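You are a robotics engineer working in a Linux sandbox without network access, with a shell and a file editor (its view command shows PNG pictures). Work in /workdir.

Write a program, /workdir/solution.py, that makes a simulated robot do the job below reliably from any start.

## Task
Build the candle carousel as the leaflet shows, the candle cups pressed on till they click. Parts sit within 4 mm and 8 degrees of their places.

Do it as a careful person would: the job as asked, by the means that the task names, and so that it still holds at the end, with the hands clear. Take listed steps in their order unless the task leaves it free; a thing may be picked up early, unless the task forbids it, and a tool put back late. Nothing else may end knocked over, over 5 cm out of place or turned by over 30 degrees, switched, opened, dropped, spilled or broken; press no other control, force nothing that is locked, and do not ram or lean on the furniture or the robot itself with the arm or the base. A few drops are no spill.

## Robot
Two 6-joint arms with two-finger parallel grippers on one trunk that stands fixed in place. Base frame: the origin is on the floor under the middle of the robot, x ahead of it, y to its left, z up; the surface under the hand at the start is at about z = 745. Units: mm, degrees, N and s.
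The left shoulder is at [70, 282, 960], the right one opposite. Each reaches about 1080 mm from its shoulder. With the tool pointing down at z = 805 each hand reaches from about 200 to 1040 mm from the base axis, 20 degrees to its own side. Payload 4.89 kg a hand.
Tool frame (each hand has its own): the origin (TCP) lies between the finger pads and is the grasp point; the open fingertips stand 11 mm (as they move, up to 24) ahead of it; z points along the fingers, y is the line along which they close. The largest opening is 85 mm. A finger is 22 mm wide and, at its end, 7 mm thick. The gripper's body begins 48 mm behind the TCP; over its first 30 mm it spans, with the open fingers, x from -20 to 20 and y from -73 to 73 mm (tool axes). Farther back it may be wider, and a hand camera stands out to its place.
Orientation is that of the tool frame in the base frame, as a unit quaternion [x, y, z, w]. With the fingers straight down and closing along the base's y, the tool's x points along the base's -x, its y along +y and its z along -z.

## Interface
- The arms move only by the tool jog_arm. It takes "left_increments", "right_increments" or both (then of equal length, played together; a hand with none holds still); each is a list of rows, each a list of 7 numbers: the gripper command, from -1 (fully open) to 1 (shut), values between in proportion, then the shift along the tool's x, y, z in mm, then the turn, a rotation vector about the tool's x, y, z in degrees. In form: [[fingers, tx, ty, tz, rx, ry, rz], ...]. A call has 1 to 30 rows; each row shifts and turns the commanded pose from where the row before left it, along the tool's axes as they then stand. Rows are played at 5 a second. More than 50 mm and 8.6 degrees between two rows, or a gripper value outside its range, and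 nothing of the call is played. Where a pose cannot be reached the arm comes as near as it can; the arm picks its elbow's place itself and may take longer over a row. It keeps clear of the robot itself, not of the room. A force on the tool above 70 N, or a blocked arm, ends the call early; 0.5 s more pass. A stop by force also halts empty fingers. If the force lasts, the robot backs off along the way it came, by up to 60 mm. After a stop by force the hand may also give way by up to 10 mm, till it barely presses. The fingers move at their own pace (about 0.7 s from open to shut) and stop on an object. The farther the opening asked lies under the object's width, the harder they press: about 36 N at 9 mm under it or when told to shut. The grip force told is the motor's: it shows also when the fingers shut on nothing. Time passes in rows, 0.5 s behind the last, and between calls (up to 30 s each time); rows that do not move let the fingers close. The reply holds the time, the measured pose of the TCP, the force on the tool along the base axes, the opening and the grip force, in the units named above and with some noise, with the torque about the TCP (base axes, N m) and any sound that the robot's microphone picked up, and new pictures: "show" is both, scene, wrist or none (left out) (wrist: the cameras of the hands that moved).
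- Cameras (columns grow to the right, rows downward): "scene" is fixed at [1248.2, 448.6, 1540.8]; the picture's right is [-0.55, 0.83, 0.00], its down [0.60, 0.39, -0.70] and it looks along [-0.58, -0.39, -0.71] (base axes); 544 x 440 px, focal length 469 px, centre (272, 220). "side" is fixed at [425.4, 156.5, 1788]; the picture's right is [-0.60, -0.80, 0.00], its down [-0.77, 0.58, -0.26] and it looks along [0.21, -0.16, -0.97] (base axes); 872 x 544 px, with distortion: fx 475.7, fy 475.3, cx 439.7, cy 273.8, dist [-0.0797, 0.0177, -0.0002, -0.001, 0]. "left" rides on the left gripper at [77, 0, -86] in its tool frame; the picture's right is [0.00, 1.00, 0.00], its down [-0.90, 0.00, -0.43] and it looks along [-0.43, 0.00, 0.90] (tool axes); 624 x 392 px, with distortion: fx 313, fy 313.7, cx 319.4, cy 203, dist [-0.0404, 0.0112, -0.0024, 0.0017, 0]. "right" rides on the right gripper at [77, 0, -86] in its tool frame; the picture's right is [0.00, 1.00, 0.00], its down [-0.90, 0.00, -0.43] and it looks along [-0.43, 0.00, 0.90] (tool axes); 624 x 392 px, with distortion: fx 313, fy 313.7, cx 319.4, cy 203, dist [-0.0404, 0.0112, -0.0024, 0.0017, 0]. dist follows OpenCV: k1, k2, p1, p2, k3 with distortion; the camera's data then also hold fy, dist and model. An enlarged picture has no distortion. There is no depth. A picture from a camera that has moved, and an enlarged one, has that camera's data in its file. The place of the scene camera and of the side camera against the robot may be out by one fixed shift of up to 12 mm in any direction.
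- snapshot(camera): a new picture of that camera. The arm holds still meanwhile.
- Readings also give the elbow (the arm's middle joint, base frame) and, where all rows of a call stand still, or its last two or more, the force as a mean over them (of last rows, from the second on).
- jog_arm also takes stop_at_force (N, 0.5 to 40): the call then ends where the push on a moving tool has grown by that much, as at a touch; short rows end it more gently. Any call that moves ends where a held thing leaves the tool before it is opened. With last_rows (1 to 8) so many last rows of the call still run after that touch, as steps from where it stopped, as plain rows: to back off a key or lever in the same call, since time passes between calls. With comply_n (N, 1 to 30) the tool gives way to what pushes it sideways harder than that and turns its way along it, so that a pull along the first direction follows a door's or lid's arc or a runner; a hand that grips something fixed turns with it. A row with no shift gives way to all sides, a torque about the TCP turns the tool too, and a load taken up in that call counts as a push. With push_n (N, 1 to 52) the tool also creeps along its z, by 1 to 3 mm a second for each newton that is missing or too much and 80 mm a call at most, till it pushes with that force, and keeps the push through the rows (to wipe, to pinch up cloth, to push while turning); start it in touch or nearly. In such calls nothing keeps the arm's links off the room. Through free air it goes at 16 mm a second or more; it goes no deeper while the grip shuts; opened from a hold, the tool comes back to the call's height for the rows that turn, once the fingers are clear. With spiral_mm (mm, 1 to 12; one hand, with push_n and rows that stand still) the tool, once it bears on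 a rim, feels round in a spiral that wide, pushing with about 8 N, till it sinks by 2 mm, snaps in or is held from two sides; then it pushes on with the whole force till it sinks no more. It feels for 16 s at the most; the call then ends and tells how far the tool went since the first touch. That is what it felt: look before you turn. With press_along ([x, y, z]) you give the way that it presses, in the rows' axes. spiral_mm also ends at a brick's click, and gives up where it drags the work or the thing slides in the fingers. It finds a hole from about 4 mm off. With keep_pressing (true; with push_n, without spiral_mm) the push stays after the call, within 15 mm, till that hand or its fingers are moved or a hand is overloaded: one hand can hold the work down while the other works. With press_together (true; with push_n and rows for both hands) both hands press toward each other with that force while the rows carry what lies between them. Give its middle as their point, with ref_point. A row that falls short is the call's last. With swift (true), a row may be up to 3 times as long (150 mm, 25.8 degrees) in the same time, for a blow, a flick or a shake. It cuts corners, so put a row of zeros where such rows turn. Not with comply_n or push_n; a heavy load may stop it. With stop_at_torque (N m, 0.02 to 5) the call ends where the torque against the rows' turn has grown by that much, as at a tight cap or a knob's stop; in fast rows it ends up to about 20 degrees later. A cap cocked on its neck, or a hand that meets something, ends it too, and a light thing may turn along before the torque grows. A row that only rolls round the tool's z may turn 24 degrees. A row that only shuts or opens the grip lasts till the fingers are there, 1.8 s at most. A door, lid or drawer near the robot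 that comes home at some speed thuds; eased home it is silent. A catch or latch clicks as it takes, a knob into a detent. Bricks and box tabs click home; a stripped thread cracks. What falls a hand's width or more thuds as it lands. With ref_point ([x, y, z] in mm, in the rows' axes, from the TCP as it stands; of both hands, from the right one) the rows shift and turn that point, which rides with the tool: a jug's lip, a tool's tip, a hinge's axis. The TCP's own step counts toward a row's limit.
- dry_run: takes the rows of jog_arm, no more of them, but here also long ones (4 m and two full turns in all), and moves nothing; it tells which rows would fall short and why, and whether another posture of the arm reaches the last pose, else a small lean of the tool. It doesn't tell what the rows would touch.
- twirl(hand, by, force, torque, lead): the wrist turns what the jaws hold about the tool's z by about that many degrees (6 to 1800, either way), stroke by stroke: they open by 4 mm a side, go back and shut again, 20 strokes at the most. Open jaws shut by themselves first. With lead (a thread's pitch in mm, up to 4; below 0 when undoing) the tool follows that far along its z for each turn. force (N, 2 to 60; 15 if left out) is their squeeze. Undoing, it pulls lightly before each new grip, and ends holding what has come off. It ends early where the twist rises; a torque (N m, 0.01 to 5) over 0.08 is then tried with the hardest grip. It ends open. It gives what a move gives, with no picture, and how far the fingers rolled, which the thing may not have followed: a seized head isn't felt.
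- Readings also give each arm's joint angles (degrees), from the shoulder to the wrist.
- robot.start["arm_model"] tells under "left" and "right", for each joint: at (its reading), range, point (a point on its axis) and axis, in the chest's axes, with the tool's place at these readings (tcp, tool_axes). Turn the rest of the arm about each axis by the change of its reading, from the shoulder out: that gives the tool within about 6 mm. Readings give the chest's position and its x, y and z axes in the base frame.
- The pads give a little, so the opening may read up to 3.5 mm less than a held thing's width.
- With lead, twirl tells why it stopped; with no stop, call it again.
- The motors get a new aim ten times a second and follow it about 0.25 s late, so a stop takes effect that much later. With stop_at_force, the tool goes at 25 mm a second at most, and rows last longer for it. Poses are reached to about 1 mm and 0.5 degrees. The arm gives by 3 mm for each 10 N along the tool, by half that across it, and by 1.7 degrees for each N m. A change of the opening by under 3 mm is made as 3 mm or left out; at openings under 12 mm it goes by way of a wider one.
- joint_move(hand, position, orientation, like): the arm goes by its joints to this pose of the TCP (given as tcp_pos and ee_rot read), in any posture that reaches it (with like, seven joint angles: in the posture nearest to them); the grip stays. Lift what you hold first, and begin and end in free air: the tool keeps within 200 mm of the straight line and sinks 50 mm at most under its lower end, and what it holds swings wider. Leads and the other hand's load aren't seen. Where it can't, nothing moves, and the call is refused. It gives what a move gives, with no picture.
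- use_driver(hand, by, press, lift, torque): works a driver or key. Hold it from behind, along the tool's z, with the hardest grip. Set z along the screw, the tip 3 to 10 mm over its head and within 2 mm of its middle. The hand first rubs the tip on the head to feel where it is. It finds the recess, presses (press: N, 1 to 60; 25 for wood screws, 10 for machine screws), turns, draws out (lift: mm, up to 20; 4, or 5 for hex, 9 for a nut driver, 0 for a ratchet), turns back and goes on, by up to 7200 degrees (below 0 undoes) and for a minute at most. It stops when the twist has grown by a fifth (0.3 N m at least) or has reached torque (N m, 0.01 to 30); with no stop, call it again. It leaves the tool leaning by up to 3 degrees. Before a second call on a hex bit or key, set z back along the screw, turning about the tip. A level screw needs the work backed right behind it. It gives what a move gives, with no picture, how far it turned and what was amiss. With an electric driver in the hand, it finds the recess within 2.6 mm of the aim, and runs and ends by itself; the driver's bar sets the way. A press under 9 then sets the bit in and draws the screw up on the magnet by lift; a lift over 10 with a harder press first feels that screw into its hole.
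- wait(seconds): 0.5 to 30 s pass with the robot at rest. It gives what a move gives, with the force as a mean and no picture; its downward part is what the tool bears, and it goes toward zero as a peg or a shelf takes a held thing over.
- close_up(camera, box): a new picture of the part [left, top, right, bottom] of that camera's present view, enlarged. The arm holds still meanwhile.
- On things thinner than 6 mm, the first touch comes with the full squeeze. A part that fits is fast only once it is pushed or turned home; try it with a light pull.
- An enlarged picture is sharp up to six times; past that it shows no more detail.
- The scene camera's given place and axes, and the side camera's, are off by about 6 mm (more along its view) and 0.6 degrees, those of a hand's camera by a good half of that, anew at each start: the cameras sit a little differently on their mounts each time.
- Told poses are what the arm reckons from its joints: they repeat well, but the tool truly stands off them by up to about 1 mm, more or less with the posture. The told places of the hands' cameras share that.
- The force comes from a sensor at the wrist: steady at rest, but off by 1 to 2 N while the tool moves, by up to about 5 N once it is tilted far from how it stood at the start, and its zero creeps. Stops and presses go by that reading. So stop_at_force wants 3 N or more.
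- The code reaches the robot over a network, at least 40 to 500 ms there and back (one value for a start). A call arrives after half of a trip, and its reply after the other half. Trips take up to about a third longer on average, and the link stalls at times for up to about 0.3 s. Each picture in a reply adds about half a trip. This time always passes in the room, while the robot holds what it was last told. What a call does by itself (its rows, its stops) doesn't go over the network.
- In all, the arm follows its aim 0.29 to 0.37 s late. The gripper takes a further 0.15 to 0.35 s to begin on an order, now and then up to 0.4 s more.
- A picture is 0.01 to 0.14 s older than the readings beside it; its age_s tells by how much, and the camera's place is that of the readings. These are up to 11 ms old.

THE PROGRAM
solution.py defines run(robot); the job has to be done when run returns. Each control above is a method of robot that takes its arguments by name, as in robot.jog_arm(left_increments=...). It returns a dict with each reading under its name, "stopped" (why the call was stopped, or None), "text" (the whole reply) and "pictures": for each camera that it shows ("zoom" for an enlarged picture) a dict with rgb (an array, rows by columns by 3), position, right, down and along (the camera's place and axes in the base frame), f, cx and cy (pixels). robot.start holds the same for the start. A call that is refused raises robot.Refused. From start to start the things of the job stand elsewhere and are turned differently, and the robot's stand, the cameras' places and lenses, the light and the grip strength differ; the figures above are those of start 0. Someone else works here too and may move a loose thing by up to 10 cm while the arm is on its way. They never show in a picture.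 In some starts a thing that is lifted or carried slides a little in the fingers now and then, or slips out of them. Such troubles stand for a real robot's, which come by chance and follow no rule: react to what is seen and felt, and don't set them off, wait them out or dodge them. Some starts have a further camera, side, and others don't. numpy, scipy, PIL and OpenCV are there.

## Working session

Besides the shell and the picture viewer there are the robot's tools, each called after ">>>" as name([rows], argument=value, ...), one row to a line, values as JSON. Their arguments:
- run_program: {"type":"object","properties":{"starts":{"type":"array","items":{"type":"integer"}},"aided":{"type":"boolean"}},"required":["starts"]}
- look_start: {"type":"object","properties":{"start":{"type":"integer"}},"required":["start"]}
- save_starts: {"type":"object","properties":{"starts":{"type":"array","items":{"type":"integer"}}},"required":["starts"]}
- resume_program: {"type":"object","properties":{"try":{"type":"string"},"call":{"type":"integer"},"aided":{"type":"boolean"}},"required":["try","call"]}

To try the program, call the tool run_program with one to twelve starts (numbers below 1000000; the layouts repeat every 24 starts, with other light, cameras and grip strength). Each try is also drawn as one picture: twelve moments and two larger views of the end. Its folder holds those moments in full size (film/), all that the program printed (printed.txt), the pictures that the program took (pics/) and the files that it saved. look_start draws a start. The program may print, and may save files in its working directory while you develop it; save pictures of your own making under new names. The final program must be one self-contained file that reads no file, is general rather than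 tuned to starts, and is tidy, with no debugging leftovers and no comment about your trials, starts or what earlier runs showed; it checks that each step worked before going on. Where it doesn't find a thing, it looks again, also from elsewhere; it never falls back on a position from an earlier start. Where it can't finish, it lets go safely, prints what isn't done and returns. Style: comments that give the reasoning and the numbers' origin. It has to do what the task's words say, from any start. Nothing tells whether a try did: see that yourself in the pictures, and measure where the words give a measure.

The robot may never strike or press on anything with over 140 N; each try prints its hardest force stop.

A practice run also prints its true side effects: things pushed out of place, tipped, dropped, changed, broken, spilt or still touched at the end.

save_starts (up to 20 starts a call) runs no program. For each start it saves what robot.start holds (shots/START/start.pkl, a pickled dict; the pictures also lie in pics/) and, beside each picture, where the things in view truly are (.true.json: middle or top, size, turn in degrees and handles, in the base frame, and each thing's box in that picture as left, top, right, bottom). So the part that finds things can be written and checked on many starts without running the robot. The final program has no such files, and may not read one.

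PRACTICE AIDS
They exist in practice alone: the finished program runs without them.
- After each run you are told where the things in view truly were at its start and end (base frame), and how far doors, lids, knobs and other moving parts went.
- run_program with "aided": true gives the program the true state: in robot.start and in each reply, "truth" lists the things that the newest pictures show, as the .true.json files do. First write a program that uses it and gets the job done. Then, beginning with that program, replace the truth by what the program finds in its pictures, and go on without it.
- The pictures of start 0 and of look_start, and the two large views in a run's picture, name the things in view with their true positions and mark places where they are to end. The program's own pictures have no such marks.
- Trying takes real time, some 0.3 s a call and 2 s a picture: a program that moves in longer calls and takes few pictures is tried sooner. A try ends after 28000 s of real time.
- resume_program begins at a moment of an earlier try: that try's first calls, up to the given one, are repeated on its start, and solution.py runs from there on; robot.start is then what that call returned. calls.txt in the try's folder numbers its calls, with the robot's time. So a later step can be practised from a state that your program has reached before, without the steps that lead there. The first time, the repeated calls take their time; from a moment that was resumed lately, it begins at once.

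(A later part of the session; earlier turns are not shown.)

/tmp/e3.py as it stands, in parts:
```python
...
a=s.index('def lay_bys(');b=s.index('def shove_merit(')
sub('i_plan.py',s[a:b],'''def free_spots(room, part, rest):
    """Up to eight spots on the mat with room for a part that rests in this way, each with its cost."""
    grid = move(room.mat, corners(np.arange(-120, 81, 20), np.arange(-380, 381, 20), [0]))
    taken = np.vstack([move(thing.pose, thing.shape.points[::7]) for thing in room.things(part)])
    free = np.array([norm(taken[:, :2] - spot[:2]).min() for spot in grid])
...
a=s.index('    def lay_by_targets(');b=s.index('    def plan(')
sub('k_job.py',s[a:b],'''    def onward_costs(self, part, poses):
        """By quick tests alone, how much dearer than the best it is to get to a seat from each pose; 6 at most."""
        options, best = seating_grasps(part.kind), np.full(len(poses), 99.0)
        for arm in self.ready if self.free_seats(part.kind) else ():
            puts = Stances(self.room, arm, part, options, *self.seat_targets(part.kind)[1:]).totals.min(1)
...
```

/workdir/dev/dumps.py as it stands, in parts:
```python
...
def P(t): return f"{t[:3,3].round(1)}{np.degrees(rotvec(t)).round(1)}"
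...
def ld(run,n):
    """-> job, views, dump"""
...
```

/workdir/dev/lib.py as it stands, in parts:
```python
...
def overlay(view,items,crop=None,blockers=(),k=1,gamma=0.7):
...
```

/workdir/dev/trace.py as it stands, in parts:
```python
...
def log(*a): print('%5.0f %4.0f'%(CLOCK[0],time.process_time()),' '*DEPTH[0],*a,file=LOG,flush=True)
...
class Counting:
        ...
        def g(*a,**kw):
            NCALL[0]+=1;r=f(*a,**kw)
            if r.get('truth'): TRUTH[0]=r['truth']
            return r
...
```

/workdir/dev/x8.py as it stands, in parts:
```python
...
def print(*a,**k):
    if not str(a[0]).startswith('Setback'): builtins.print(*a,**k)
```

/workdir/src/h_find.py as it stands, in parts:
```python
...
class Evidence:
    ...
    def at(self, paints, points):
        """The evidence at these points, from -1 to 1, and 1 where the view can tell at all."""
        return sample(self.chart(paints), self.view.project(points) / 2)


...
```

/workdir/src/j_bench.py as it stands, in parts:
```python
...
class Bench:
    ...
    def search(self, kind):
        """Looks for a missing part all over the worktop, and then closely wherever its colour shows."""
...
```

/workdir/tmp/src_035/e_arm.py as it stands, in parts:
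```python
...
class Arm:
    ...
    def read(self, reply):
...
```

```bash
cd /workdir/dev; export OMP_NUM_THREADS=1 OPENBLAS_NUM_THREADS=1; cat > /tmp/u3.py <<'E'
from dumps import *
run='036_start2418'
ims=[]
for n in (76,78,81,82,84):
    j,views,D=ld(run,n);a=j.active
    for v in views[:1+(n==78)]:
        ims.append(overlay(v,[(a.held[0].shape,v.tool@a.held[1])] if a.held else []))
    print(n,P(a.at),a.held and P(a.at@a.held[1]))
cv2.imwrite('/workdir/tmp/a.png',np.vstack([np.hstack(ims[i:i+2]) for i in (0,2,4)]))
E
PYTHONPATH=.:$PYTHONPATH python3 /tmp/u3.py; cat ../src/i_plan.py
```

```text
76 [ 669.6 -154.4  813.8][-83.   91.6 -64.9] [ 687.7 -157.9  798.1][19.2 18.8 88. ]
78 [ 706.7 -122.4  881.4][-39.1 165.6   3.6] None
81 [ 695.6 -316.   868.1][-36.9 166.3   3.1] None
82 [ 692.1 -170.2  849.8][-26.9 135.2  11.1] [ 708.3 -163.1  840.6][ 91.  137.1  29. ]
84 [ 672.4 -244.7  815.1][ -33.8 -123.2  -16.6] [ 663.1 -238.9  798.4][-97.  -55.1  40. ]


# ---------------------------------------------------------------------------------------------
# Choosing a grasp that serves both to take a part and to put it somewhere.
# ---------------------------------------------------------------------------------------------

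# The turns about its z axis that leave a part as it was; round parts are tried every 15 degrees.
SPINS = {kind: np.arange(0, 360, {**PEG_PERIOD, "vane": 360}.get(kind, 15)) for kind in KIT}
# The widest stretch of a round part that the pads can get at: its diameter, and from and to which height.
BANDS = {"cup": (21, 7.5, 21), "spindle": (5, 30, 137), "turntable": (18, 6, 23), "tree": (21.8, 12, 20),
         "candle": (13.8, 1, 46), "hub": (19.8, 6, 23.5), "finial": (18, 0.7, 11)}
# Where else a part may be taken, the best place first.
OTHER_HEIGHTS = {"spindle": (10, 50, 125), "tree": (4, 30), "candle": (3, 44)}
BITE_SPOTS = {kind: np.outer([(low + high) / 2, *OTHER_HEIGHTS.get(kind, ())], Z)
              for kind, (_, low, high) in BANDS.items()}
BITE_SPOTS["vane"] = np.array([(0, 0, 7.5), (22, 0, 8), (48, 0, 8)])
STEEPEST = 80.0  # the tool's greatest tilt from upright; beyond it the wrist comes down to the table


class Grasp:
    """hold: the part's pose in the tool's frame. Grasps of a family differ only in where the pads lie."""

    def __init__(self, hold, width, opening, cost=0.0, family=0, rough=False):
        self.hold, self.width, self.opening, self.cost, self.family = hold, width, opening, cost, family
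        self.pitch, self.rough = angle_between(hold[:3, 2], -Z), rough
        # Shut farther than this, the fingers are empty. The pads give by 3.5 mm; in a rough grasp a part may twist.
        self.narrowest = min(width - 3.7, 5.0 if rough else np.inf)


def grip_sites(kind):
    """Rows (frame with y along the line of closing, width, the points that pads can bear on, pitches)."""
    if kind == "vane":  # The block's sides; its ends, with one fingertip just short of the blade; its top and bottom.
        return [(shift(7.5 * Z) @ turn(X, roll) @ turn(Z, yaw + side), width,
                 np.array(corners(np.arange(-x, x + 1), [0], np.arange(-z, z + 1))), range(-180, 180, 15))
                for roll, yaw, width, x, z in ((0, 0, 11.1, 7, 7), (0, 90, 15.1, 5, 7), (90, 0, 15, 7, 5))
                for side in (0, 180)]
    width, low, high = BANDS[kind]
    line = np.array(corners([0], [0], np.arange(low, high + 0.1)))
    if kind not in PEG_PERIOD:
        return [(np.eye(4), width, line, range(-90, 91, 15))]
    # A disc is taken by its boss, or by its 6 mm rim if it lies upside down.
    rim = np.array(corners(np.arange(-2, 3), [0], np.arange(-6, 7)))
    return [(np.eye(4), width, line, range(-45, 46, 15)),
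            *((shift([40, 0, 3]) @ turn(Y, 90) @ turn(Z, side), 6, rim, [0]) for side in (-90, 90))]


def pad_places(points, width, patch, rot):
    """A few ways to lay the pads on a patch at one pitch, as (shift in the tool's frame, cost).

    The cost falls as the pads cover more. Besides the best way, there are those that
    give up some of it to keep the fingertips back from whatever the part lies on.
    """
    tip, patch, points = fingertip(width), move(rot, patch), move(rot, points)
    shifts = np.array(corners(np.arange(-10 - patch[:, 0].max(), 10 - patch[:, 0].min()), [0],
                              tip - np.arange(patch[:, 2].min() + 2, patch[:, 2].max() + 12)))
    shifts = shifts[::len(shifts) // 1500 + 1]
    x, _, z = (patch + shifts[:, None]).transpose(2, 0, 1)
    covered = np.clip(np.minimum.reduce([11 - np.abs(x), tip - 0.5 - z, z - tip + 38]) / 3, 0, 1)
    size = covered.sum(1) ** (0.5 if len(patch) > 120 else 1)
    costs = 24 / np.clip(size, 1, 22) + 0.04 * np.abs(np.sum(covered * x, 1) / (covered.sum(1) + 1e-6))
    # Nothing that stands out beyond the patch may lie under a pad, and nothing may reach the palm.
    proud = points[np.abs(np.abs(points[:, 1]) - width / 2 - 8.5) < 8]
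    x, _, z = (proud + shifts[:, None]).transpose(2, 0, 1)
    costs[np.any((np.abs(x) < 12) & (z < tip + 1), 1) | (size < 4.5)] = np.inf
    x, _, z = (points[::5] + shifts[:, None]).transpose(2, 0, 1)
    costs[np.any((np.abs(x) < 26) & (z < -40), 1)] = np.inf
    ahead = [side for side in move(rot, [X, -X, Z, -Z]) if side[2] > 0.1]
    # To stand up a part whose band is under 15 mm long, the fingers have to clear both its side and its foot.
    if len(patch) < 15 and abs(rot[2, 2]) < 0.6:
        ahead += list(move(rot, [np.sign(rot[2, 0]) * X * share - Z for share in (0, 1)]))
    chosen = {int(np.argmin(costs - weight * shifts @ side))
              for side in ahead for weight in (0.01, 0.12, 0.25, 0.45, 0.65, 1)}
    return [(shifts[k], costs[k]) for k in sorted(chosen) if np.isfinite(costs[k])]


@functools.lru_cache(None)
def grasps(kind):
    """All grasps of a kind of part. At no pitch the fingers come straight down on it."""
    shape, found, family = SHAPES[kind], [], 0
    for frame, width, patch, pitches in grip_sites(kind):
        for pitch, spin in itertools.product(pitches, range(0, PEG_PERIOD.get(kind, 15), 15)):
            family += 1
            rot, own = turn(Y, 180 + pitch), inv(frame) @ turn(Z, spin)
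            steep = 0.4 * min(abs(pitch) / 45, 1.5) ** 2
            for at, cost in pad_places(move(own, shape.points), width, patch, rot):
                hold = shift(at) @ rot @ own
                for opening in (round(width + 13), round(width + 7)):
                    if gripper(opening).distance(move(hold, shape.points)).min() > 1:
                        unseen = 0.6 * (move(hold, shape.middle)[0] > 18)  # A blade under the camera is out of view.
                        found.append(Grasp(hold, width, opening, cost + steep + unseen, family))
    return found


def seating_grasps(kind):
    """A cup is pressed on hard, and under that load a leaning arm would give way sideways."""
    return [grasp for grasp in grasps(kind) if kind != "cup" or grasp.pitch < 20]


def crowding(gaps, least=TIGHTEST):
    """The cost of working with so little room."""
    return np.where(gaps < least, np.inf, np.maximum(5.5 - gaps, 0) ** 2 / 10)


def bites(points, places):
    """For each place (x, z) of the fingertips: the least and the greatest y of the points between the pads,
    and how far the hold is from square, as the tangent of the friction angle that it needs.

    That angle is the slant of the line between the two contacts, or of a face that the rim of a pad comes down on.
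    """
    x, y, z = points.T
    depth = np.minimum(11 - np.abs(x - places[:, :1]), places[:, 1:] - z)
    sides, contacts, slopes = [], [], []
    for sign in (-1, 1):
        inner, actual, outer = (np.where(depth > margin, sign * y, -99).max(1) for margin in (2, 0, -1.5))
        near = (depth > 0) & (sign * y > actual[:, None] - 0.7)
        contacts.append([[np.where(near, way * v, -99).max(1) for way in (1, -1)] for v in (x, z)])
        sides.append(sign * actual)
        slopes.append((outer - inner) / 3.5)
    apart = np.maximum(-(np.array(contacts[0]) + np.array(contacts[1])[:, ::-1]).min(1), 0)
    width = sides[1] - sides[0]
    return *sides, np.where(width > 1, np.maximum(norm(apart.T) / np.maximum(width, 1), np.max(slopes, 0)), np.inf)


def rough_grasps(room, arm, part, random):
    """Grasps that take a part as it lies, by whatever corners the hand can get at. They serve only to move it."""
    toward, spots = heading(part.centre - arm.kin.shoulder), BITE_SPOTS[part.kind]
    points = move(part.pose, part.shape.points[::len(part.shape.points) // 1200 + 1])
    places = np.array(corners(np.arange(-8, 9, 4), np.arange(-2, 9, 2)))
    rows, tools = [], []
    for family, ((aside, tilt), yaw, spot) in enumerate(itertools.product(
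            [(0, 0), *corners(range(0, 360, 45), (13, 27)), (0, 42)], range(0, 180, 15), spots)):
        frame = shift(move(part.pose, spot)) @ leaning(toward + aside, tilt, yaw + random.uniform(0, 15))
        local = move(inv(frame), points)
        low, high, slant = bites(local[np.abs(local[:, 0]) < 21], places)
        for k in np.flatnonzero((slant < 0.62) & (high - low < 64)):  # A candle may be taken by its two ends.
            width = high[k] - low[k]
            tip = frame @ shift([places[k, 0], (low[k] + high[k]) / 2, places[k, 1] - fingertip(width)])
            cost = 4 + 4 * slant[k] + 0.05 * abs(places[k, 0]) + 0.15 * (8 - places[k, 1]) + norm(spot - spots[0]) / 15
            cost += max(width - 36, 0) / 5
            for side, slack in itertools.product((0, 180), (12, 6)):
                tools.append(tip @ turn(Z, side))
                rows.append((width, 2 * np.ceil((width + slack) / 2), cost, 2 * family + side // 180))
    widths, openings, costs, families = np.reshape(rows, (-1, 4)).T
    tools, gaps = np.reshape(tools, (-1, 4, 4)), (openings - widths) / 2
    near = np.vstack([move(thing.pose, thing.shape.points) for thing in room.things(part)])
    near = near[norm(near - part.centre) < 70][::3]
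    good = room.elbow_room(arm, tools) > MARGIN
    for opening in np.unique(openings):
        for some in np.array_split(np.flatnonzero(good & (openings == opening)), 10):
            hand = fingers(int(opening))
            to_ground = room.ground.nearest(move_each(tools[some], hand.points[::3]), 6) + GROUND_GRACE
            to_things = hand.nearest(move_each(inv(tools[some]), np.vstack([near, points[::6]])), 6)
            gaps[some] = np.min([gaps[some], to_ground, to_things], 0)
    totals = np.where(good, costs + crowding(gaps), np.inf)
    order = np.argsort(totals)[:np.isfinite(totals).sum()]
    best = order[np.sort(np.unique(families[order], return_index=True)[1])][:200]
    return [Grasp(inv(tools[k]) @ part.pose, widths[k], int(openings[k]), costs[k], -1 - families[k], rough=True)
            for k in best]


def squared(kind, hold, planned, width):
    """What has become of a rough hold: the pads' distance tells whether the part has twisted to lie flat on them."""
    closing, centre = hold[1, :3], move(hold, BITE_SPOTS[kind][0])
    frame, flat, *_ = min(grip_sites(kind),
                          key=lambda site: angle_between(site[0][:3, 1], closing) + 20 * abs(site[1] - width))
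    if abs(width - planned) < abs(width - flat):
        return hold
    face = frame[:3, 1] if kind == "vane" else closing * [1, 1, 0]
    return shift(centre * [1, 0, 1]) @ swing(hold[:3, :3] @ face, Y) @ shift(-centre) @ hold


def strain(room, arm, tools):
    """What tool poses cost. An upright tool, a bent elbow and a wrist near its middle leave room for corrections."""
    q = arm.kin.solve(tools)[0]
    costs = (0.3 * (angle_between(tools[:, :3, 2], -Z) / 45) ** 2 + np.maximum(35 - q[:, 2], 0) / 20
             + np.maximum(np.abs(q[:, 4] - 90) - 50, 0) / 12
             + 0.3 * np.abs(q[:, 5]) / 180 + np.maximum(np.abs(q[:, 5]) - 160, 0) / 10)
    return np.where(room.elbow_room(arm, tools) > MARGIN, costs + arm.shyness(tools), np.inf)


class Stance:
    """A tool pose with a part at a target, and the straight moves from there into free air, loaded and open."""

    def __init__(self, grasp, target, tool, lift, retreat):
        self.grasp, self.target, self.tool, self.lift, self.retreat = grasp, target, tool, lift, retreat

    def allows(self, room, arm, tool):
        """Whether a corrected pose is near enough to do without new planning. It isn't once the part has slid.

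        Each degree moves the forearm by 5 mm, so its room is checked again.
        """
        change = offset(tool, self.tool)
        return norm(change[:3]) < 5 and np.degrees(norm(change[3:])) < 5 and room.elbow_room(arm, tool[None])[0] > 6


class Stances:
    """For each grasp, the tool poses that have a part at any of some targets, and their costs.

    Costs start from what is quick to tell and only rise, so the slow tests are run on the cheapest alone.
    """

    def __init__(self, room, arm, part, options, targets, penalties=0.0, drop=0.0, least=TIGHTEST):
        """drop: from how high over the mat the part may be let go, where a finger would be under it."""
        self.room, self.arm, self.part, self.options, self.least = room, arm, part, options, least
        self.spins = len(SPINS[part.kind])
        # A part that has fallen into the carousel may have to come out from under a disc.
        self.slants = (0, 0.6, 2.5) if targets[0] is part.pose and room.from_axis(part.centre) < 110 else (0,)
        self.poses = np.array([t @ turn(Z, a) for t in targets for a in SPINS[part.kind]])
        self.hands = inv([grasp.hold for grasp in options])
        size = len(options), len(self.poses)
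        self.raised, self.gaps, self.costs = np.zeros(size), np.full(size, -99.0), np.full(size, np.inf)
        for g, grasp in enumerate(options):
            ks = np.flatnonzero(angle_between(self.poses[:, :3, :3] @ self.hands[g, :3, 2], -Z) < STEEPEST)
            outline = move_each(self.tools(g, ks), gripper(grasp.opening).corners)
            lowest = outline[..., 2].min(1) - room.mat[2, 3]
            self.raised[g, ks] = up = np.clip(2 - lowest, 0, drop)
            # Nor may the hand hang below the table's edge, where its camera would see nothing.
            gaps = np.minimum(room.ground.nearest(outline + up[:, None, None] * Z, 6), lowest + up + MAT_THICKNESS)
            self.gaps[g, ks] = np.minimum(gaps + GROUND_GRACE, (grasp.opening - grasp.width) / 2)
        pairs = np.argwhere(self.gaps >= least)
        for batch in np.array_split(pairs, len(pairs) // 5000 + 1):  # All at once, they may take a gigabyte.
            self.costs[tuple(batch.T)] = strain(room, arm, self.tools(*batch.T))
        self.costs += np.repeat(np.broadcast_to(penalties, len(targets)), self.spins) + self.raised / 4
        self.totals = self.costs + crowding(self.gaps, least)
        self.tested, self.found = np.zeros(size, bool), {}

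    def tools(self, g, k):
        """The tool's poses with grasps g and the part at poses k."""
        tools = self.poses[k] @ self.hands[g]
        tools[..., 2, 3] += self.raised[g, k]
        return tools

    def settle(self, g):
        """The cheapest stance with one grasp if it has passed all tests; else runs the next test and gives None."""
        room, arm, part, grasp = self.room, self.arm, self.part, self.options[g]
        k = int(self.totals[g].argmin())
        if (g, k) in self.found:
            return self.found[g, k]
        others = room.things(part)
        if not self.tested[g, k]:
            untested = np.isfinite(self.totals[g]) & ~self.tested[g]
            some = [i for i in np.argsort(self.totals[g]) if untested[i]][:10]
            self.tested[g, some] = True
            gap = room.gaps(arm, self.tools(g, some), grasp.opening, things=others)
        else:
            some, tool = k, self.tools(g, k)
            there = Thing(part.kind, part.shape, tool @ grasp.hold)
            touching = [thing for thing in others if there.touches(thing)]
            gap, outward = -99.0, unit((there.centre - room.base.centre) * [1, 1, 0])
            for slant in self.slants:
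                if gap < self.least:
                    lift, gap = room.shaft(arm, tool, unit(Z + slant * outward), grasp.width, others,
                                           (part, grasp.hold), touching, self.least)
            retreat, open_gap = None, -99.0
            # Open fingers leave in the plane of their pads: as steeply as that allows, or else backward.
            for way, things in ((unit(Z - tool[2, 1] * tool[:3, 1]), others + [there]), (-tool[:3, 2], others)):
                if gap >= self.least > open_gap:
                    retreat, open_gap = room.shaft(arm, tool, way, grasp.opening, things, least=self.least)
            gap = min(gap, open_gap)
            self.found[g, k] = Stance(grasp, k // self.spins, tool, lift, retreat)
        self.gaps[g, some] = np.minimum(self.gaps[g, some], gap)
        self.totals[g] = self.costs[g] + crowding(self.gaps[g], self.least)
        return None


def cheapest(ends, limit=np.inf):
    """The cost and the stances of the best grasp for all these ends of a move, or None if it is over the limit."""
    options = ends[0].options
    own, families = np.array([g.cost for g in options]), np.array([g.family for g in options])
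    weary = np.zeros(len(options))
    for _ in range(700):
        totals = own + sum(end.totals.min(1) for end in ends)
        g = int(np.argmin(np.where(totals < limit, totals + weary, np.inf)))
        if not totals[g] < limit:
            break
        stances = list(itertools.takewhile(bool, (end.settle(g) for end in ends)))
        if len(stances) == len(ends):
            return totals[g], stances
        # A grasp that holds up is tested to the end. Like grasps fail alike, so other families get a turn first.
        weary[families == families[g]] += 0.03
        weary[g] = max(weary[g] - 0.15, -0.5)
    return None


def plan_move(room, part, options, handicaps, *targets):
    """(arm, stance for taking, stance for putting) to get a part to one of the targets, or None."""
    best, limit = None, np.inf
    for arm, handicap in sorted(handicaps.items(), key=lambda item: item[1]):
        hopeful = np.isfinite(Stances(room, arm, part, options, [part.pose]).totals).any(1)
        some = list(itertools.compress(options, hopeful))
        result = some and cheapest([Stances(room, arm, part, some, [part.pose]),
                                    Stances(room, arm, part, some, *targets)], limit - handicap)
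        if result:
            best, limit = (arm, *result[1]), result[0] + handicap
    return best


def free_spots(room, part, rest):
    """Up to eight spots on the mat with room for a part that rests in this way, each with its cost."""
    grid = move(room.mat, corners(np.arange(-120, 81, 20), np.arange(-380, 381, 20), [0]))
    taken = np.vstack([move(thing.pose, thing.shape.points[::7]) for thing in room.things(part)])
    free = np.array([norm(taken[:, :2] - spot[:2]).min() for spot in grid])
    away = room.from_axis(grid)
    costs = (np.maximum(60 - free, 0) / 15 + np.abs(away - 220) / 200 + norm(grid - part.centre) / 250
             + np.maximum(150 - room.from_edge(grid), 0) / 40 + 2 * sum(norm(grid - spot) < 60 for spot in room.tried))
    footprint = norm(move(rest, part.shape.corners - part.shape.middle)[:, :2]).max()
    costs[(free < footprint + 8) | (away < 150)] = np.inf
    spots = []
    while np.isfinite(costs).any() and len(spots) < 8:
        spots.append((grid[costs.argmin()], costs.min()))
        costs[norm(grid - spots[-1][0]) < 70] = np.inf
    return spots


def lay_bys(part, rest, spots):
    """For each spot, the poses of a part that rests on it in this way, turned to every side if that matters."""
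    lowest = move(rest, part.shape.corners)[:, 2].min()
    lying = shift(-move(rest, part.shape.middle) * [1, 1, 0] - lowest * Z) @ rest
    yaws = np.arange(0, 360, 30) if part.kind in (*PEG_PERIOD, "vane") or rest[2, 2] < 1 else [0]
    return np.array([[shift(spot) @ turn(Z, yaw) @ lying for yaw in yaws] for spot in spots])


def shove_merit(room, part, points, stroke):
    """The room that a part gains by a stroke, less what stands in its way. 2 mm up, it is clear of what bears it."""
    slid = points + 2 * Z + np.linspace(0, 1, 9)[:, None, None] * stroke
    gaps = [thing.shape.nearest(move(inv(thing.pose), slid), 20) for thing in room.things(part)]
    gaps = np.min([*gaps, room.leaflet.nearest(slid, 20), room.ground.nearest(slid, 20) + 18], 0)
    end = part.centre + stroke
    freedom = np.minimum([room.from_axis(end), room.from_edge(end), *room.leaflet.distance(end[None])], [130, 120, 80])
    return gaps[-1] + 4 * min(gaps.min() - min(gaps[0], 0), 0) + freedom.sum() / 3


def plan_shove(room, arms, part, random):
    """(arm, tool pose, way in, stroke) for the shut fingertips to push a part toward open ground, or None."""
    others, points = room.things(part), move(part.pose, part.shape.points[::len(part.shape.points) // 500 + 1])
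    taken = np.vstack([move(thing.pose, thing.shape.points[::3]) for thing in others])
    taken = taken[norm(taken - part.centre) < part.shape.radius + 110]
    strokes = [ring(length, a) for length, a in corners((20, 35, 50), range(0, 360, 20))]
    strokes.sort(key=lambda stroke: random.uniform(0, 5) - shove_merit(room, part, points, stroke))
    for stroke, arm in itertools.product(strokes[:30], arms):
        ahead = (points - part.centre) @ unit(stroke)
        back = points[np.argmin(ahead + norm(points - part.centre - np.outer(ahead, unit(stroke))))]
        # Hands at random, upright or leaning, with their tips just behind the part and deep enough to catch it.
        draws = random.uniform((-18, -7, -6, 0, -10, 0), (-8, 7, 1, 360, 60, 360), (600, 6))
        frame = shift(back) @ turn(Z, heading(stroke))
        tools = np.array([frame @ shift(tip) @ leaning(azimuth, max(tilt, 0), yaw)
                          for *tip, azimuth, tilt, yaw in draws]) @ shift(-fingertip(0) * Z)
        tools = tools[np.argsort(tools[:, 2, 3] * 0.2 + tools[:, 2, 2] + np.abs(draws[:, 1]) / 10)]
        for share, near in ((0, np.vstack([taken, points])), (1, taken), (0.5, taken)):
            moved = shift(share * stroke) @ tools
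            free = fingers(0).nearest(move_each(inv(moved), near), 2) > TIGHTEST
            tips = move_each(moved, fingers(0).corners)
            free &= np.minimum(room.ground.nearest(tips, 2) + GROUND_GRACE, room.leaflet.nearest(tips, 2)) > TIGHTEST
            tools = tools[free & (room.elbow_room(arm, moved) > MARGIN)]
        for tool in tools[:12]:
            path = np.array([shift(share * stroke) @ tool for share in np.linspace(0, 1, 11)])
            if room.gaps(arm, path, 0, things=others).min() >= TIGHTEST:
                way, gap = room.shaft(arm, tool, -tool[:3, 2], 0, room.things())
                if gap >= TIGHTEST:
                    return arm, tool, way, stroke
    return None
```

View /workdir/tmp/a.png

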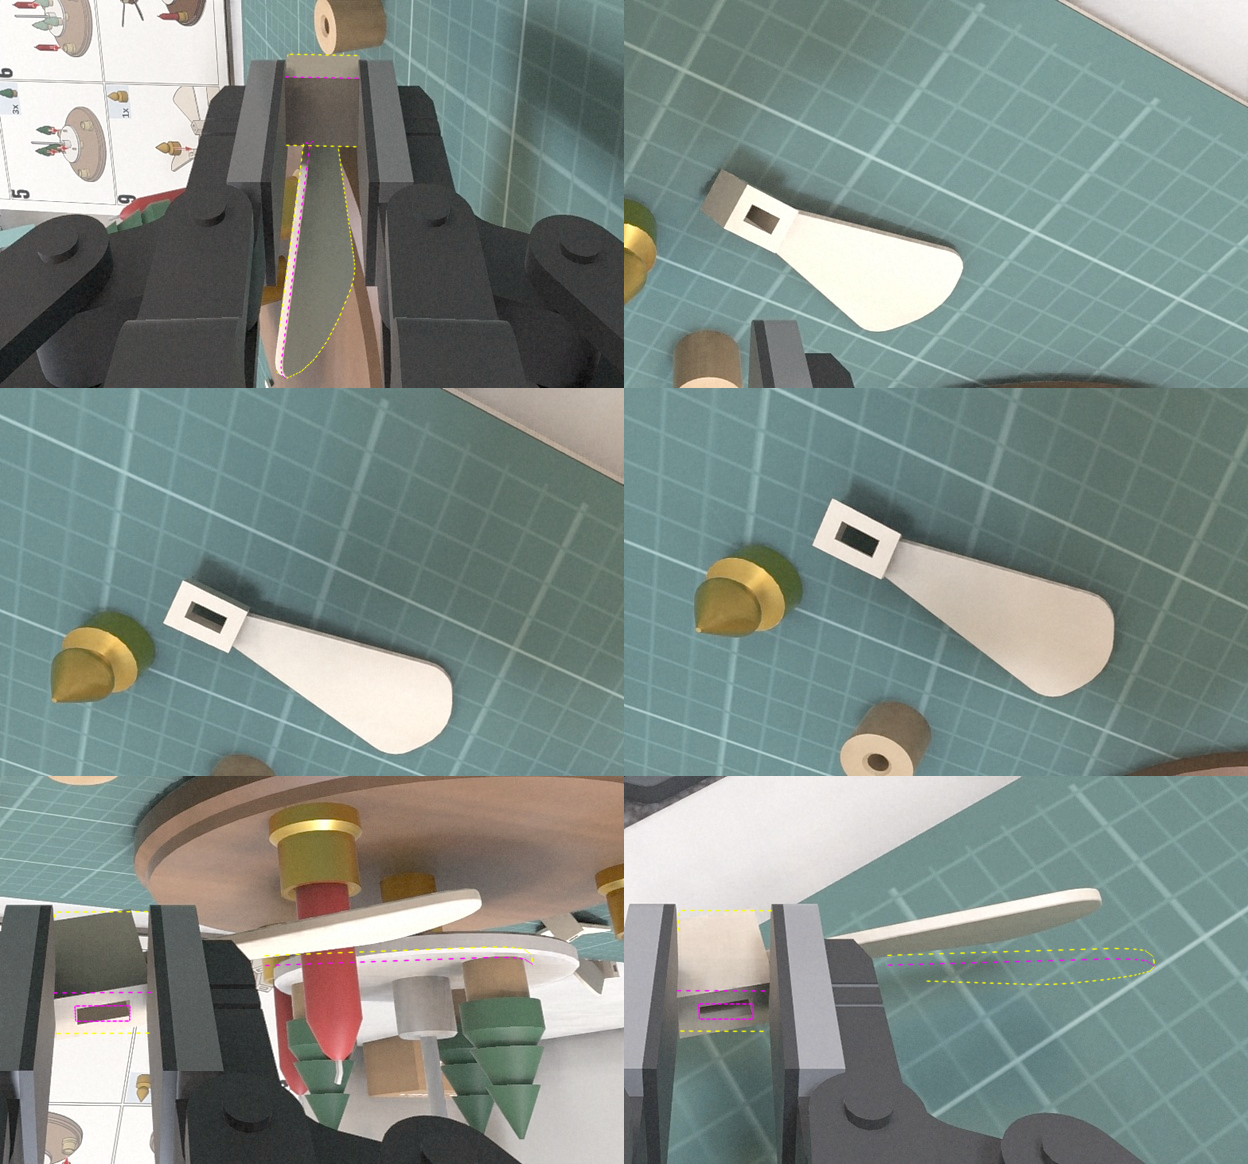

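```bash
cd /workdir; python3 - <<'E'
import re,glob,numpy as np,collections
print('--- vane lay-bys')
for f in sorted(glob.glob('runs/0[23][0-9]_start*/log.txt')):
    if int(f[5:8])<26: continue
    L=open(f).read().split('\n')
    for i,l in enumerate(L):
        m=re.search(r'plan vane\[(.*?)\]t(\d+) (\w+) (ROUGH)? ?close \[(.*?)\] dir \[(.*?)\] cost (\S+) tip \[(.*?)\] w (\S+) (\d+) tilts (\d+) (\d+) target (\d+) of (\d+)',l)
        if m and int(m[14])>6:
            seg=[]
            for x in L[i+1:]:
                if '> fetch' in x: break
                seg.append(x)
            sup=[(s,w) for x in seg for s,w in re.findall(r'sup (\S+) w (\S+)',x)]
            bad=[x.split('Setback')[1][:45] for x in seg if '!!' in x]
            nxt=[x for x in L[i+len(seg)+1:i+len(seg)+30] if 'odds' in x or 'plan vane' in x or 'NO PLAN' in x]
            t=re.search(r'vane\[.*?\]t(\d+)',nxt[0])[1] if nxt else '?'
            n=int(m[14]);rank=int(m[13])//96 if n%96==0 else -1
            print(f[5:-8],'t'+m[2],'R' if m[4] else '-','close',np.array(m[5].split(),float),'w',m[9],'tilts',m[11],m[12],'set',n,'rank',rank,sup[:2],bad,'-> t'+t)
print('--- cups')
H=[]
for f in sorted(glob.glob('runs/0[23][0-9]_start*/log.txt')):
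    if int(f[5:8])<25: continue
    L=open(f).read().split('\n');kind=None
    for i,l in enumerate(L):
        m=re.search(r'> fetch (\w+)',l)
        if m: kind=m[1]
        m=re.search(r'creep 5 \w+ off \[(.*?)\]',l)
        if m and kind=='cup':
            h=float(m[1].split()[2])-5;seg=[]
            for x in L[i+1:]:
                if '> ' in x: break
                seg.append(x)
            go=[(float(a.split()[2]),float(b.split()[2])) for x in seg for a,b in re.findall(r'go \w+ off \[(.*?)\] F \[(.*?)\]',x)]
            H.append((h,any('snap' in x or 'click' in x for x in seg),len(go),f[5:-8],max([g[1] for g in go] or [0])))
H.sort()
for lo in np.arange(2,10,.5):
    s=[x for x in H if lo<=x[0]<lo+.5]
    if s: print(lo,len(s),'pressed',sum(x[2]>0 for x in s),'clicked',sum(x[1] for x in s),'Fmax',max(x[4] for x in s),collections.Counter(x[3] for x in s if not x[1]))
E
```

```text
--- vane lay-bys
026_start288 t153 R close [-1.  -0.3  0.1] w 17.8 tilts 13 54 set 384 rank 0 [('0.85', '15.2'), ('0.88', '15.2')] [] -> t27
026_start292 t27 R close [ 0.6 -0.8 -0.1] w 18.3 tilts 27 27 set 384 rank 0 [('0.77', '11.2'), ('0.83', '11.2')] [] -> t28
026_start294 t90 R close [-0.8 -0.2 -0.6] w 21.9 tilts 13 52 set 384 rank 0 [('0.21', '15.6'), ('0.73', '15.6')] [] -> t28
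026_start299 t34 R close [0.1 0.9 0.5] w 18.0 tilts 13 16 set 384 rank 0 [('0.60', '11.2'), ('0.94', '11.2')] [] -> t27
026_start299 t87 R close [-0.1 -0.1  1. ] w 16.5 tilts 13 47 set 384 rank 0 [('0.82', '15.2'), ('0.90', '15.2')] [] -> t28
026_start302 t50 R close [ 1.  -0.2  0.2] w 17.4 tilts 27 8 set 384 rank 0 [('0.74', '15.2'), ('0.97', '15.2')] [] -> t28
026_start303 t32 R close [ 0.7 -0.7  0. ] w 18.7 tilts 13 12 set 384 rank 0 [('0.85', '18.7'), ('0.92', '18.7')] [] -> t28
026_start303 t90 - close [-0.  0.  1.] w 15.0 tilts 9 42 set 384 rank 0 [] [" something is in the fingers' way"] -> t27
026_start303 t27 R close [-0.1 -0.9 -0.5] w 17.5 tilts 13 13 set 384 rank 0 [('0.81', '11.2'), ('0.84', '11.2')] [] -> t28
026_start303 t90 - close [-0.  0.  1.] w 15.0 tilts 9 42 set 384 rank 0 [] [" something is in the fingers' way"] -> t90
026_start303 t90 - close [-0.  0.  1.] w 15.0 tilts 9 42 set 384 rank 0 [] [" something is in the fingers' way"] -> t90
026_start303 t90 - close [-0.  0.  1.] w 15.0 tilts 9 42 set 384 rank 0 [] [" something is in the fingers' way"] -> t90
026_start303 t90 - close [-0.  0.  1.] w 15.0 tilts 9 42 set 384 rank 0 [('0.82', '15.3'), ('0.92', '15.3')] [] -> t28
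026_start309 t65 R close [-0.6 -0.5 -0.6] w 23.3 tilts 13 45 set 384 rank 0 [] [' the fingers have not shut squarely on a vane'] -> t89
026_start309 t89 - close [-0.  0.  1.] w 15.0 tilts 9 42 set 384 rank 0 [('0.89', '14.8'), ('0.93', '14.8')] [] -> t27
026_start309 t28 R close [0.6 0.5 0.6] w 23.2 tilts 13 13 set 384 rank 0 [('0.74', '11.3'), ('0.77', '11.3')] [] -> t24
027_start289 t54 R close [-1.   0.1 -0.2] w 16.5 tilts 13 18 set 384 rank 0 [('0.83', '15.2'), ('0.96', '15.2')] [] -> t26
027_start289 t27 R close [ 0.5 -0.8 -0.4] w 21.4 tilts 13 13 set 384 rank 0 [('0.86', '10.9'), ('0.82', '10.9')] [] -> t27
027_start289 t24 R close [0.9 0.  0.3] w 17.1 tilts 13 16 set 384 rank 0 [] [' a vane has slipped out of the fingers'] -> t23
027_start289 t23 R close [ 0.9 -0.4  0.2] w 18.7 tilts 13 17 set 384 rank 0 [('0.88', '14.8'), ('0.95', '14.8')] [] -> t27
027_start290 t3 - close [ 0.  1. -0.] w 11.1 tilts 57 56 set 384 rank 0 [('0.88', '10.9'), ('0.88', '10.9')] [] -> t26
027_start290 t29 - close [-0.  1. -0.] w 11.1 tilts 23 15 set 384 rank 0 [('0.84', '11.2'), ('0.89', '11.2')] [] -> t27
027_start290 t27 - close [-0.  1. -0.] w 11.1 tilts 26 27 set 384 rank 0 [('0.89', '10.9'), ('0.89', '10.9')] [] -> t27
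027_start290 t27 - close [-0.  1. -0.] w 11.1 tilts 26 27 set 384 rank 0 [('0.86', '10.9'), ('0.87', '10.9')] [] -> t26
027_start290 t26 - close [-0.  1. -0.] w 11.1 tilts 25 27 set 384 rank 0 [('0.86', '11.2'), ('0.94', '11.2')] [] -> t25
027_start291 t33 R close [0.1 0.9 0.5] w 18.2 tilts 0 10 set 384 rank 0 [('0.97', '10.8'), ('0.96', '10.8')] [] -> t27
027_start295 t30 R close [0.  0.8 0.6] w 17.9 tilts 13 16 set 384 rank 0 [('0.94', '10.8'), ('0.97', '10.8')] [] -> t27
027_start305 t90 R close [0.8 0.  0.6] w 21.1 tilts 13 36 set 384 rank 0 [('0.89', '20.8'), ('0.92', '20.8')] [] -> t27
029_start312 t152 R close [-1.  -0.2  0.2] w 16.8 tilts 13 53 set 384 rank 0 [('0.82', '15.1'), ('0.89', '15.1')] [] -> t26
029_start316 t28 R close [-0.7  0.8  0. ] w 18.3 tilts 27 27 set 384 rank 0 [('0.92', '11.2'), ('0.82', '11.2')] [] -> t27
029_start316 t27 - close [-0.  1. -0.] w 11.1 tilts 26 27 set 384 rank 0 [('0.87', '10.9'), ('0.95', '10.9')] [] -> t26
029_start316 t26 - close [-0.  1. -0.] w 11.1 tilts 26 27 set 384 rank 0 [('0.91', '11.2'), ('0.84', '11.2')] [] -> t27
029_start316 t27 - close [-0.  1. -0.] w 11.1 tilts 27 27 set 384 rank 0 [('0.89', '10.9'), ('0.92', '10.9')] [] -> t27
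029_start316 t27 - close [-0.  1. -0.] w 11.1 tilts 26 27 set 384 rank 0 [('0.85', '11.2'), ('0.94', '11.2')] [] -> t26
029_start316 t26 - close [-0.  1. -0.] w 11.1 tilts 25 27 set 384 rank 0 [('0.92', '11.2'), ('0.88', '11.2')] [] -> t27
029_start316 t27 - close [-0.  1. -0.] w 11.1 tilts 26 27 set 384 rank 0 [('0.91', '10.9'), ('0.89', '10.9')] [] -> t27
029_start316 t27 - close [-0.  1. -0.] w 11.1 tilts 26 27 set 384 rank 0 [('0.89', '10.9'), ('0.87', '10.9')] [] -> t27
029_start316 t27 - close [-0.  1. -0.] w 11.1 tilts 26 27 set 384 rank 0 [('0.85', '10.9'), ('0.95', '10.9')] [] -> t27
029_start323 t34 R close [-0.1 -0.9 -0.5] w 18.1 tilts 13 17 set 384 rank 0 [('0.79', '10.8'), ('0.83', '10.8')] [] -> t27
029_start323 t90 R close [0.8 0.  0.5] w 21.0 tilts 27 66 set 384 rank 1 [('0.98', '15.2'), ('0.97', '15.2')] [] -> t26
029_start323 t154 R close [-0.9 -0.3  0.1] w 17.9 tilts 13 57 set 384 rank 0 [('0.87', '15.2'), ('0.82', '15.2')] [] -> t26
029_start325 t89 - close [-0.  0.  1.] w 15.0 tilts 1 42 set 384 rank 0 [('0.91', '15.1'), ('0.95', '15.1')] [] -> t26
029_start325 t28 R close [ 0.8 -0.5 -0. ] w 18.7 tilts 13 13 set 384 rank 0 [('0.93', '18.4'), ('0.94', '18.4')] [] -> t27
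029_start330 t90 R close [-0.  -0.2  1. ] w 16.4 tilts 13 48 set 384 rank 0 [('0.75', '15.1'), ('0.86', '15.1')] [] -> t26
029_start330 t28 R close [ 0.5 -0.8 -0.4] w 21.4 tilts 13 12 set 384 rank 0 [('0.81', '11.2'), ('0.85', '11.2')] [] -> t27
029_start330 t90 - close [-0.  0.  1.] w 15.0 tilts 21 50 set 384 rank 0 [('0.85', '15.1'), ('0.92', '14.8')] [] -> t27
029_start331 t57 R close [-1.   0.  -0.3] w 17.3 tilts 13 38 set 384 rank 0 [('0.73', '15.1'), ('0.92', '15.1')] [] -> t28
029_start335 t48 R close [-0.6 -0.5 -0.7] w 23.3 tilts 13 33 set 384 rank 0 [('0.81', '23.7'), ('0.90', '23.7')] [] -> t27
030_start313 t55 R close [-1.   0.1 -0.2] w 16.5 tilts 13 18 set 384 rank 0 [('0.84', '15.2'), ('0.95', '15.2')] [] -> t27
030_start313 t28 R close [ 0.3 -0.9 -0.4] w 19.2 tilts 27 26 set 384 rank 0 [('0.88', '11.2'), ('0.87', '11.2')] [] -> t27
030_start313 t24 R close [0.9 0.4 0.4] w 19.7 tilts 13 16 set 384 rank 0 [] [' the fingers have not shut squarely on a vane'] -> t26
030_start313 t26 R close [ 1.  -0.   0.3] w 17.0 tilts 13 15 set 384 rank 0 [('0.88', '14.7'), ('0.92', '14.7')] [] -> t28
030_start314 t4 R close [ 0.7 -0.7  0.1] w 19.0 tilts 13 39 set 384 rank 0 [('0.90', '18.4'), ('0.92', '18.4')] [] -> t27
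030_start314 t30 - close [-0.  1. -0.] w 11.1 tilts 24 15 set 384 rank 0 [('0.81', '11.2'), ('0.88', '11.2')] [] -> t27
030_start314 t27 - close [-0.  1. -0.] w 11.1 tilts 26 27 set 384 rank 0 [('0.85', '10.9'), ('0.87', '10.9')] [] -> t27
030_start314 t27 - close [-0.  1. -0.] w 11.1 tilts 26 27 set 384 rank 0 [('0.83', '11.2'), ('0.87', '11.2')] [] -> t27
030_start315 t33 R close [0.1 0.9 0.5] w 18.2 tilts 0 10 set 384 rank 0 [('0.98', '10.8'), ('0.96', '10.8')] [] -> t161
030_start315 t161 R close [-0.9 -0.   0.5] w 20.6 tilts 27 54 set 384 rank 0 [('0.69', '14.7'), ('0.75', '14.7')] [] -> t28
030_start318 t90 R close [-0.8 -0.2 -0.6] w 21.9 tilts 13 52 set 384 rank 0 [] [' the fingers have not shut squarely on a vane'] -> t30
030_start319 t33 R close [0.  0.9 0.5] w 17.8 tilts 0 5 set 384 rank 0 [('0.90', '11.2'), ('0.92', '11.2')] [] -> t27
030_start326 t50 R close [ 1.  -0.2  0.2] w 17.7 tilts 27 8 set 384 rank 0 [('0.90', '14.8'), ('0.96', '14.8')] [] -> t26
031_start1344 t29 R close [ 0.9 -0.4 -0. ] w 18.5 tilts 13 14 set 384 rank 0 [('0.22', '15.1'), ('0.31', '15.1')] [] -> t27
031_start1351 t31 R close [-0.   0.9  0.5] w 17.0 tilts 0 4 set 384 rank 0 [('0.19', '15.6'), ('0.19', '15.6')] [] -> t28
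031_start1355 t90 R close [-0.  -0.1  1. ] w 15.6 tilts 13 51 set 384 rank 0 [('0.83', '15.1'), ('0.96', '15.1')] [] -> t28
031_start1357 t90 - close [-0.  0.  1.] w 15.0 tilts 14 44 set 384 rank 0 [('0.83', '14.8'), ('0.94', '14.8')] [] -> t39
031_start1357 t28 R close [ 0.7 -0.7  0. ] w 18.6 tilts 13 14 set 384 rank 0 [('0.91', '18.4'), ('0.92', '18.4')] [] -> t28
031_start1359 t33 R close [0.1 0.9 0.5] w 18.1 tilts 0 6 set 384 rank 0 [('0.93', '12.3'), ('0.96', '12.3')] [] -> t27
031_start1359 t90 R close [0.8 0.1 0.7] w 21.4 tilts 13 34 set 384 rank 0 [('0.88', '21.3'), ('0.87', '21.3')] [] -> t27
031_start1361 t91 R close [0.8 0.  0.6] w 21.1 tilts 13 37 set 384 rank 0 [('0.89', '20.9'), ('0.89', '20.9')] [] -> t27
031_start1365 t66 R close [0.  0.6 0.8] w 18.8 tilts 13 14 set 384 rank 0 [('0.70', '15.2'), ('0.87', '15.2')] [] -> t27
031_start1365 t28 R close [0.5 0.6 0.6] w 22.7 tilts 13 13 set 384 rank 0 [('0.89', '11.5')] [' a vane has slipped out of the fingers'] -> t28
031_start1365 t28 R close [0.6 0.5 0.6] w 23.1 tilts 13 13 set 384 rank 0 [] [' the fingers have not shut squarely on a vane'] -> t28
032_start1368 t153 R close [-0.9 -0.4 -0. ] w 18.6 tilts 13 13 set 96 rank 0 [('0.92', '18.5'), ('0.98', '18.5')] [] -> t153
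032_start1368 t153 - close [-0. -1. -0.] w 11.1 tilts 27 61 set 288 rank 2 [('0.99', '10.8'), ('0.98', '10.8')] [] -> t154
032_start1368 t154 - close [-1.  0.  0.] w 15.1 tilts 70 27 set 288 rank 1 [('1.00', '14.7'), ('0.91', '14.7')] [] -> t27
032_start1370 t4 R close [ 0.8 -0.6  0.1] w 19.1 tilts 13 39 set 384 rank 0 [('0.89', '18.9'), ('0.94', '18.9')] [] -> t4
032_start1370 t30 - close [-0.  1. -0.] w 11.1 tilts 24 27 set 384 rank 0 [('0.83', '11.2'), ('0.98', '11.2')] [] -> t27
032_start1372 t28 R close [ 0.7 -0.8 -0. ] w 18.3 tilts 27 27 set 384 rank 0 [('0.80', '11.2'), ('0.85', '11.2')] [] -> t28
032_start1378 t143 - close [-0. -1. -0.] w 11.1 tilts 32 61 set 288 rank 2 [('0.15', '11.2'), ('0.66', '11.2')] [] -> t28
032_start1379 t34 R close [0.1 0.9 0.5] w 18.1 tilts 13 16 set 384 rank 0 [('0.61', '11.3'), ('0.96', '10.7')] [] -> t27
032_start1379 t89 R close [ 0.7 -0.   0.7] w 21.3 tilts 27 65 set 384 rank 2 [('0.82', '21.2'), ('0.80', '21.2')] [] -> t31
032_start1381 t89 - close [-0.  0.  1.] w 15.0 tilts 1 42 set 384 rank 2 [('0.85', '15.1'), ('0.95', '15.1')] [] -> t28
032_start1386 t91 R close [ 0.   0.2 -1. ] w 16.3 tilts 13 57 set 384 rank 3 [('0.80', '15.2'), ('0.86', '15.2')] [] -> t154
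032_start1386 t154 R close [ 0.9  0.4 -0.2] w 19.0 tilts 42 43 set 288 rank 2 [('0.93', '15.2'), ('0.91', '15.2')] [] -> t154
032_start1386 t154 - close [-1.  0.  0.] w 15.1 tilts 70 15 set 288 rank 2 [('0.99', '14.8'), ('0.92', '14.8')] [] -> t28
032_start1386 t27 R close [-0.4  0.8  0.4] w 20.4 tilts 13 13 set 384 rank 0 [('0.96', '11.2'), ('0.93', '11.2')] [] -> t28
032_start1386 t89 - close [-0.  0.  1.] w 15.0 tilts 6 44 set 384 rank 2 [('0.84', '14.8'), ('0.82', '14.8')] [] -> t45
032_start1388 t4 R close [-0.7  0.7 -0.1] w 19.0 tilts 13 39 set 384 rank 0 [('0.91', '18.3'), ('0.84', '18.3')] [] -> t27
032_start1391 t47 R close [-0.6 -0.5 -0.7] w 23.3 tilts 13 32 set 384 rank 0 [('0.79', '23.5'), ('0.92', '23.5')] [] -> t27
035_start1395 t33 R close [0.1 0.9 0.5] w 18.2 tilts 0 10 set 384 rank 0 [('0.98', '11.2'), ('0.95', '11.2')] [] -> t27
035_start1398 t89 R close [0.8 0.1 0.5] w 21.0 tilts 0 64 set 384 rank 0 [] [' the fingers have not shut squarely on a vane'] -> t90
035_start1398 t90 R close [ 0.1 -0.2 -1. ] w 16.2 tilts 13 30 set 384 rank 2 [('0.44', '15.1'), ('0.64', '15.1')] [] -> t27
035_start1399 t31 R close [-0.   0.9  0.5] w 17.1 tilts 0 4 set 384 rank 0 [('0.16', '11.9'), ('0.12', '11.9')] [] -> t28
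035_start1407 t33 R close [ 0.7 -0.7 -0. ] w 18.7 tilts 13 19 set 384 rank 0 [('0.84', '18.9'), ('0.89', '18.9')] [] -> t27
035_start1407 t89 R close [0.8 0.1 0.6] w 21.3 tilts 13 34 set 384 rank 2 [('0.87', '21.1'), ('0.90', '20.8')] [] -> t28
036_start1393 t54 R close [-1.   0.1 -0.2] w 16.4 tilts 13 17 set 384 rank 0 [('0.89', '15.2'), ('0.95', '15.2')] [] -> t27
036_start1393 t28 R close [ 0.5 -0.8 -0.4] w 21.5 tilts 13 13 set 384 rank 0 [('0.77', '11.2'), ('0.83', '11.2')] [] -> t25
036_start1393 t28 R close [ 0.8 -0.6  0. ] w 18.8 tilts 13 14 set 384 rank 0 [('0.91', '18.4'), ('0.88', '18.4')] [] -> t26
036_start2402 t3 R close [ 0.7 -0.7  0.1] w 19.1 tilts 13 39 set 384 rank 0 [('0.91', '18.4'), ('0.91', '18.4')] [] -> t26
036_start2402 t29 - close [-0.  1. -0.] w 11.1 tilts 23 27 set 384 rank 0 [('0.86', '10.8'), ('0.98', '10.8')] [] -> t27
036_start2413 t89 - close [-0.  0.  1.] w 15.0 tilts 1 42 set 384 rank 2 [('0.77', '14.8'), ('0.93', '14.8')] [] -> t28
036_start2417 t90 R close [0.7 0.1 0.7] w 21.8 tilts 13 32 set 384 rank 2 [('0.92', '21.6')] [' a vane has slipped out of the fingers'] -> t27
036_start2418 t91 R close [ 0.   0.2 -1. ] w 16.4 tilts 13 55 set 384 rank 3 [('0.86', '15.2'), ('0.86', '15.2')] [] -> t154
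036_start2418 t154 R close [ 0.8 -0.4 -0.3] w 19.4 tilts 42 61 set 192 rank 1 [('0.39', '15.2'), ('0.28', '15.2')] [' a vane has slipped out of the fingers'] -> t16
036_start2418 t28 R close [ 0.3 -0.9 -0.4] w 18.9 tilts 27 27 set 384 rank 0 [('0.69', '11.0'), ('0.86', '11.0')] [] -> t1
036_start2418 t89 - close [-0.  0.  1.] w 15.0 tilts 7 44 set 384 rank 2 [('0.81', '15.2'), ('0.77', '14.8')] [] -> t28
036_start2420 t3 - close [ 0.  1. -0.] w 11.1 tilts 57 56 set 384 rank 0 [('0.80', '11.2'), ('0.92', '10.9')] [] -> t28
036_start2421 t65 R close [ 0.6 -0.4 -0.6] w 23.4 tilts 13 5 set 384 rank 2 [('0.24', '15.2'), ('0.25', '15.2')] [] -> t27
036_start2421 t28 R close [0.6 0.5 0.6] w 23.3 tilts 13 13 set 384 rank 0 [('0.73', '11.2'), ('0.75', '11.2')] [] -> t27
--- cups
3.5 4 pressed 4 clicked 4 Fmax 15.8 Counter()
4.0 27 pressed 27 clicked 27 Fmax 27.7 Counter()
4.5 98 pressed 98 clicked 98 Fmax 29.4 Counter()
5.0 89 pressed 89 clicked 89 Fmax 30.3 Counter()
5.5 38 pressed 38 clicked 38 Fmax 32.2 Counter()
6.0 12 pressed 12 clicked 12 Fmax 29.0 Counter()
6.5 6 pressed 0 clicked 0 Fmax 0 Counter({'035_start1393': 3, '036_start2419': 2, '027_start304': 1})
7.0 9 pressed 0 clicked 0 Fmax 0 Counter({'036_start2419': 7, '031_start1365': 1, '036_start2410': 1})
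7.5 2 pressed 0 clicked 0 Fmax 0 Counter({'036_start2419': 2})
```

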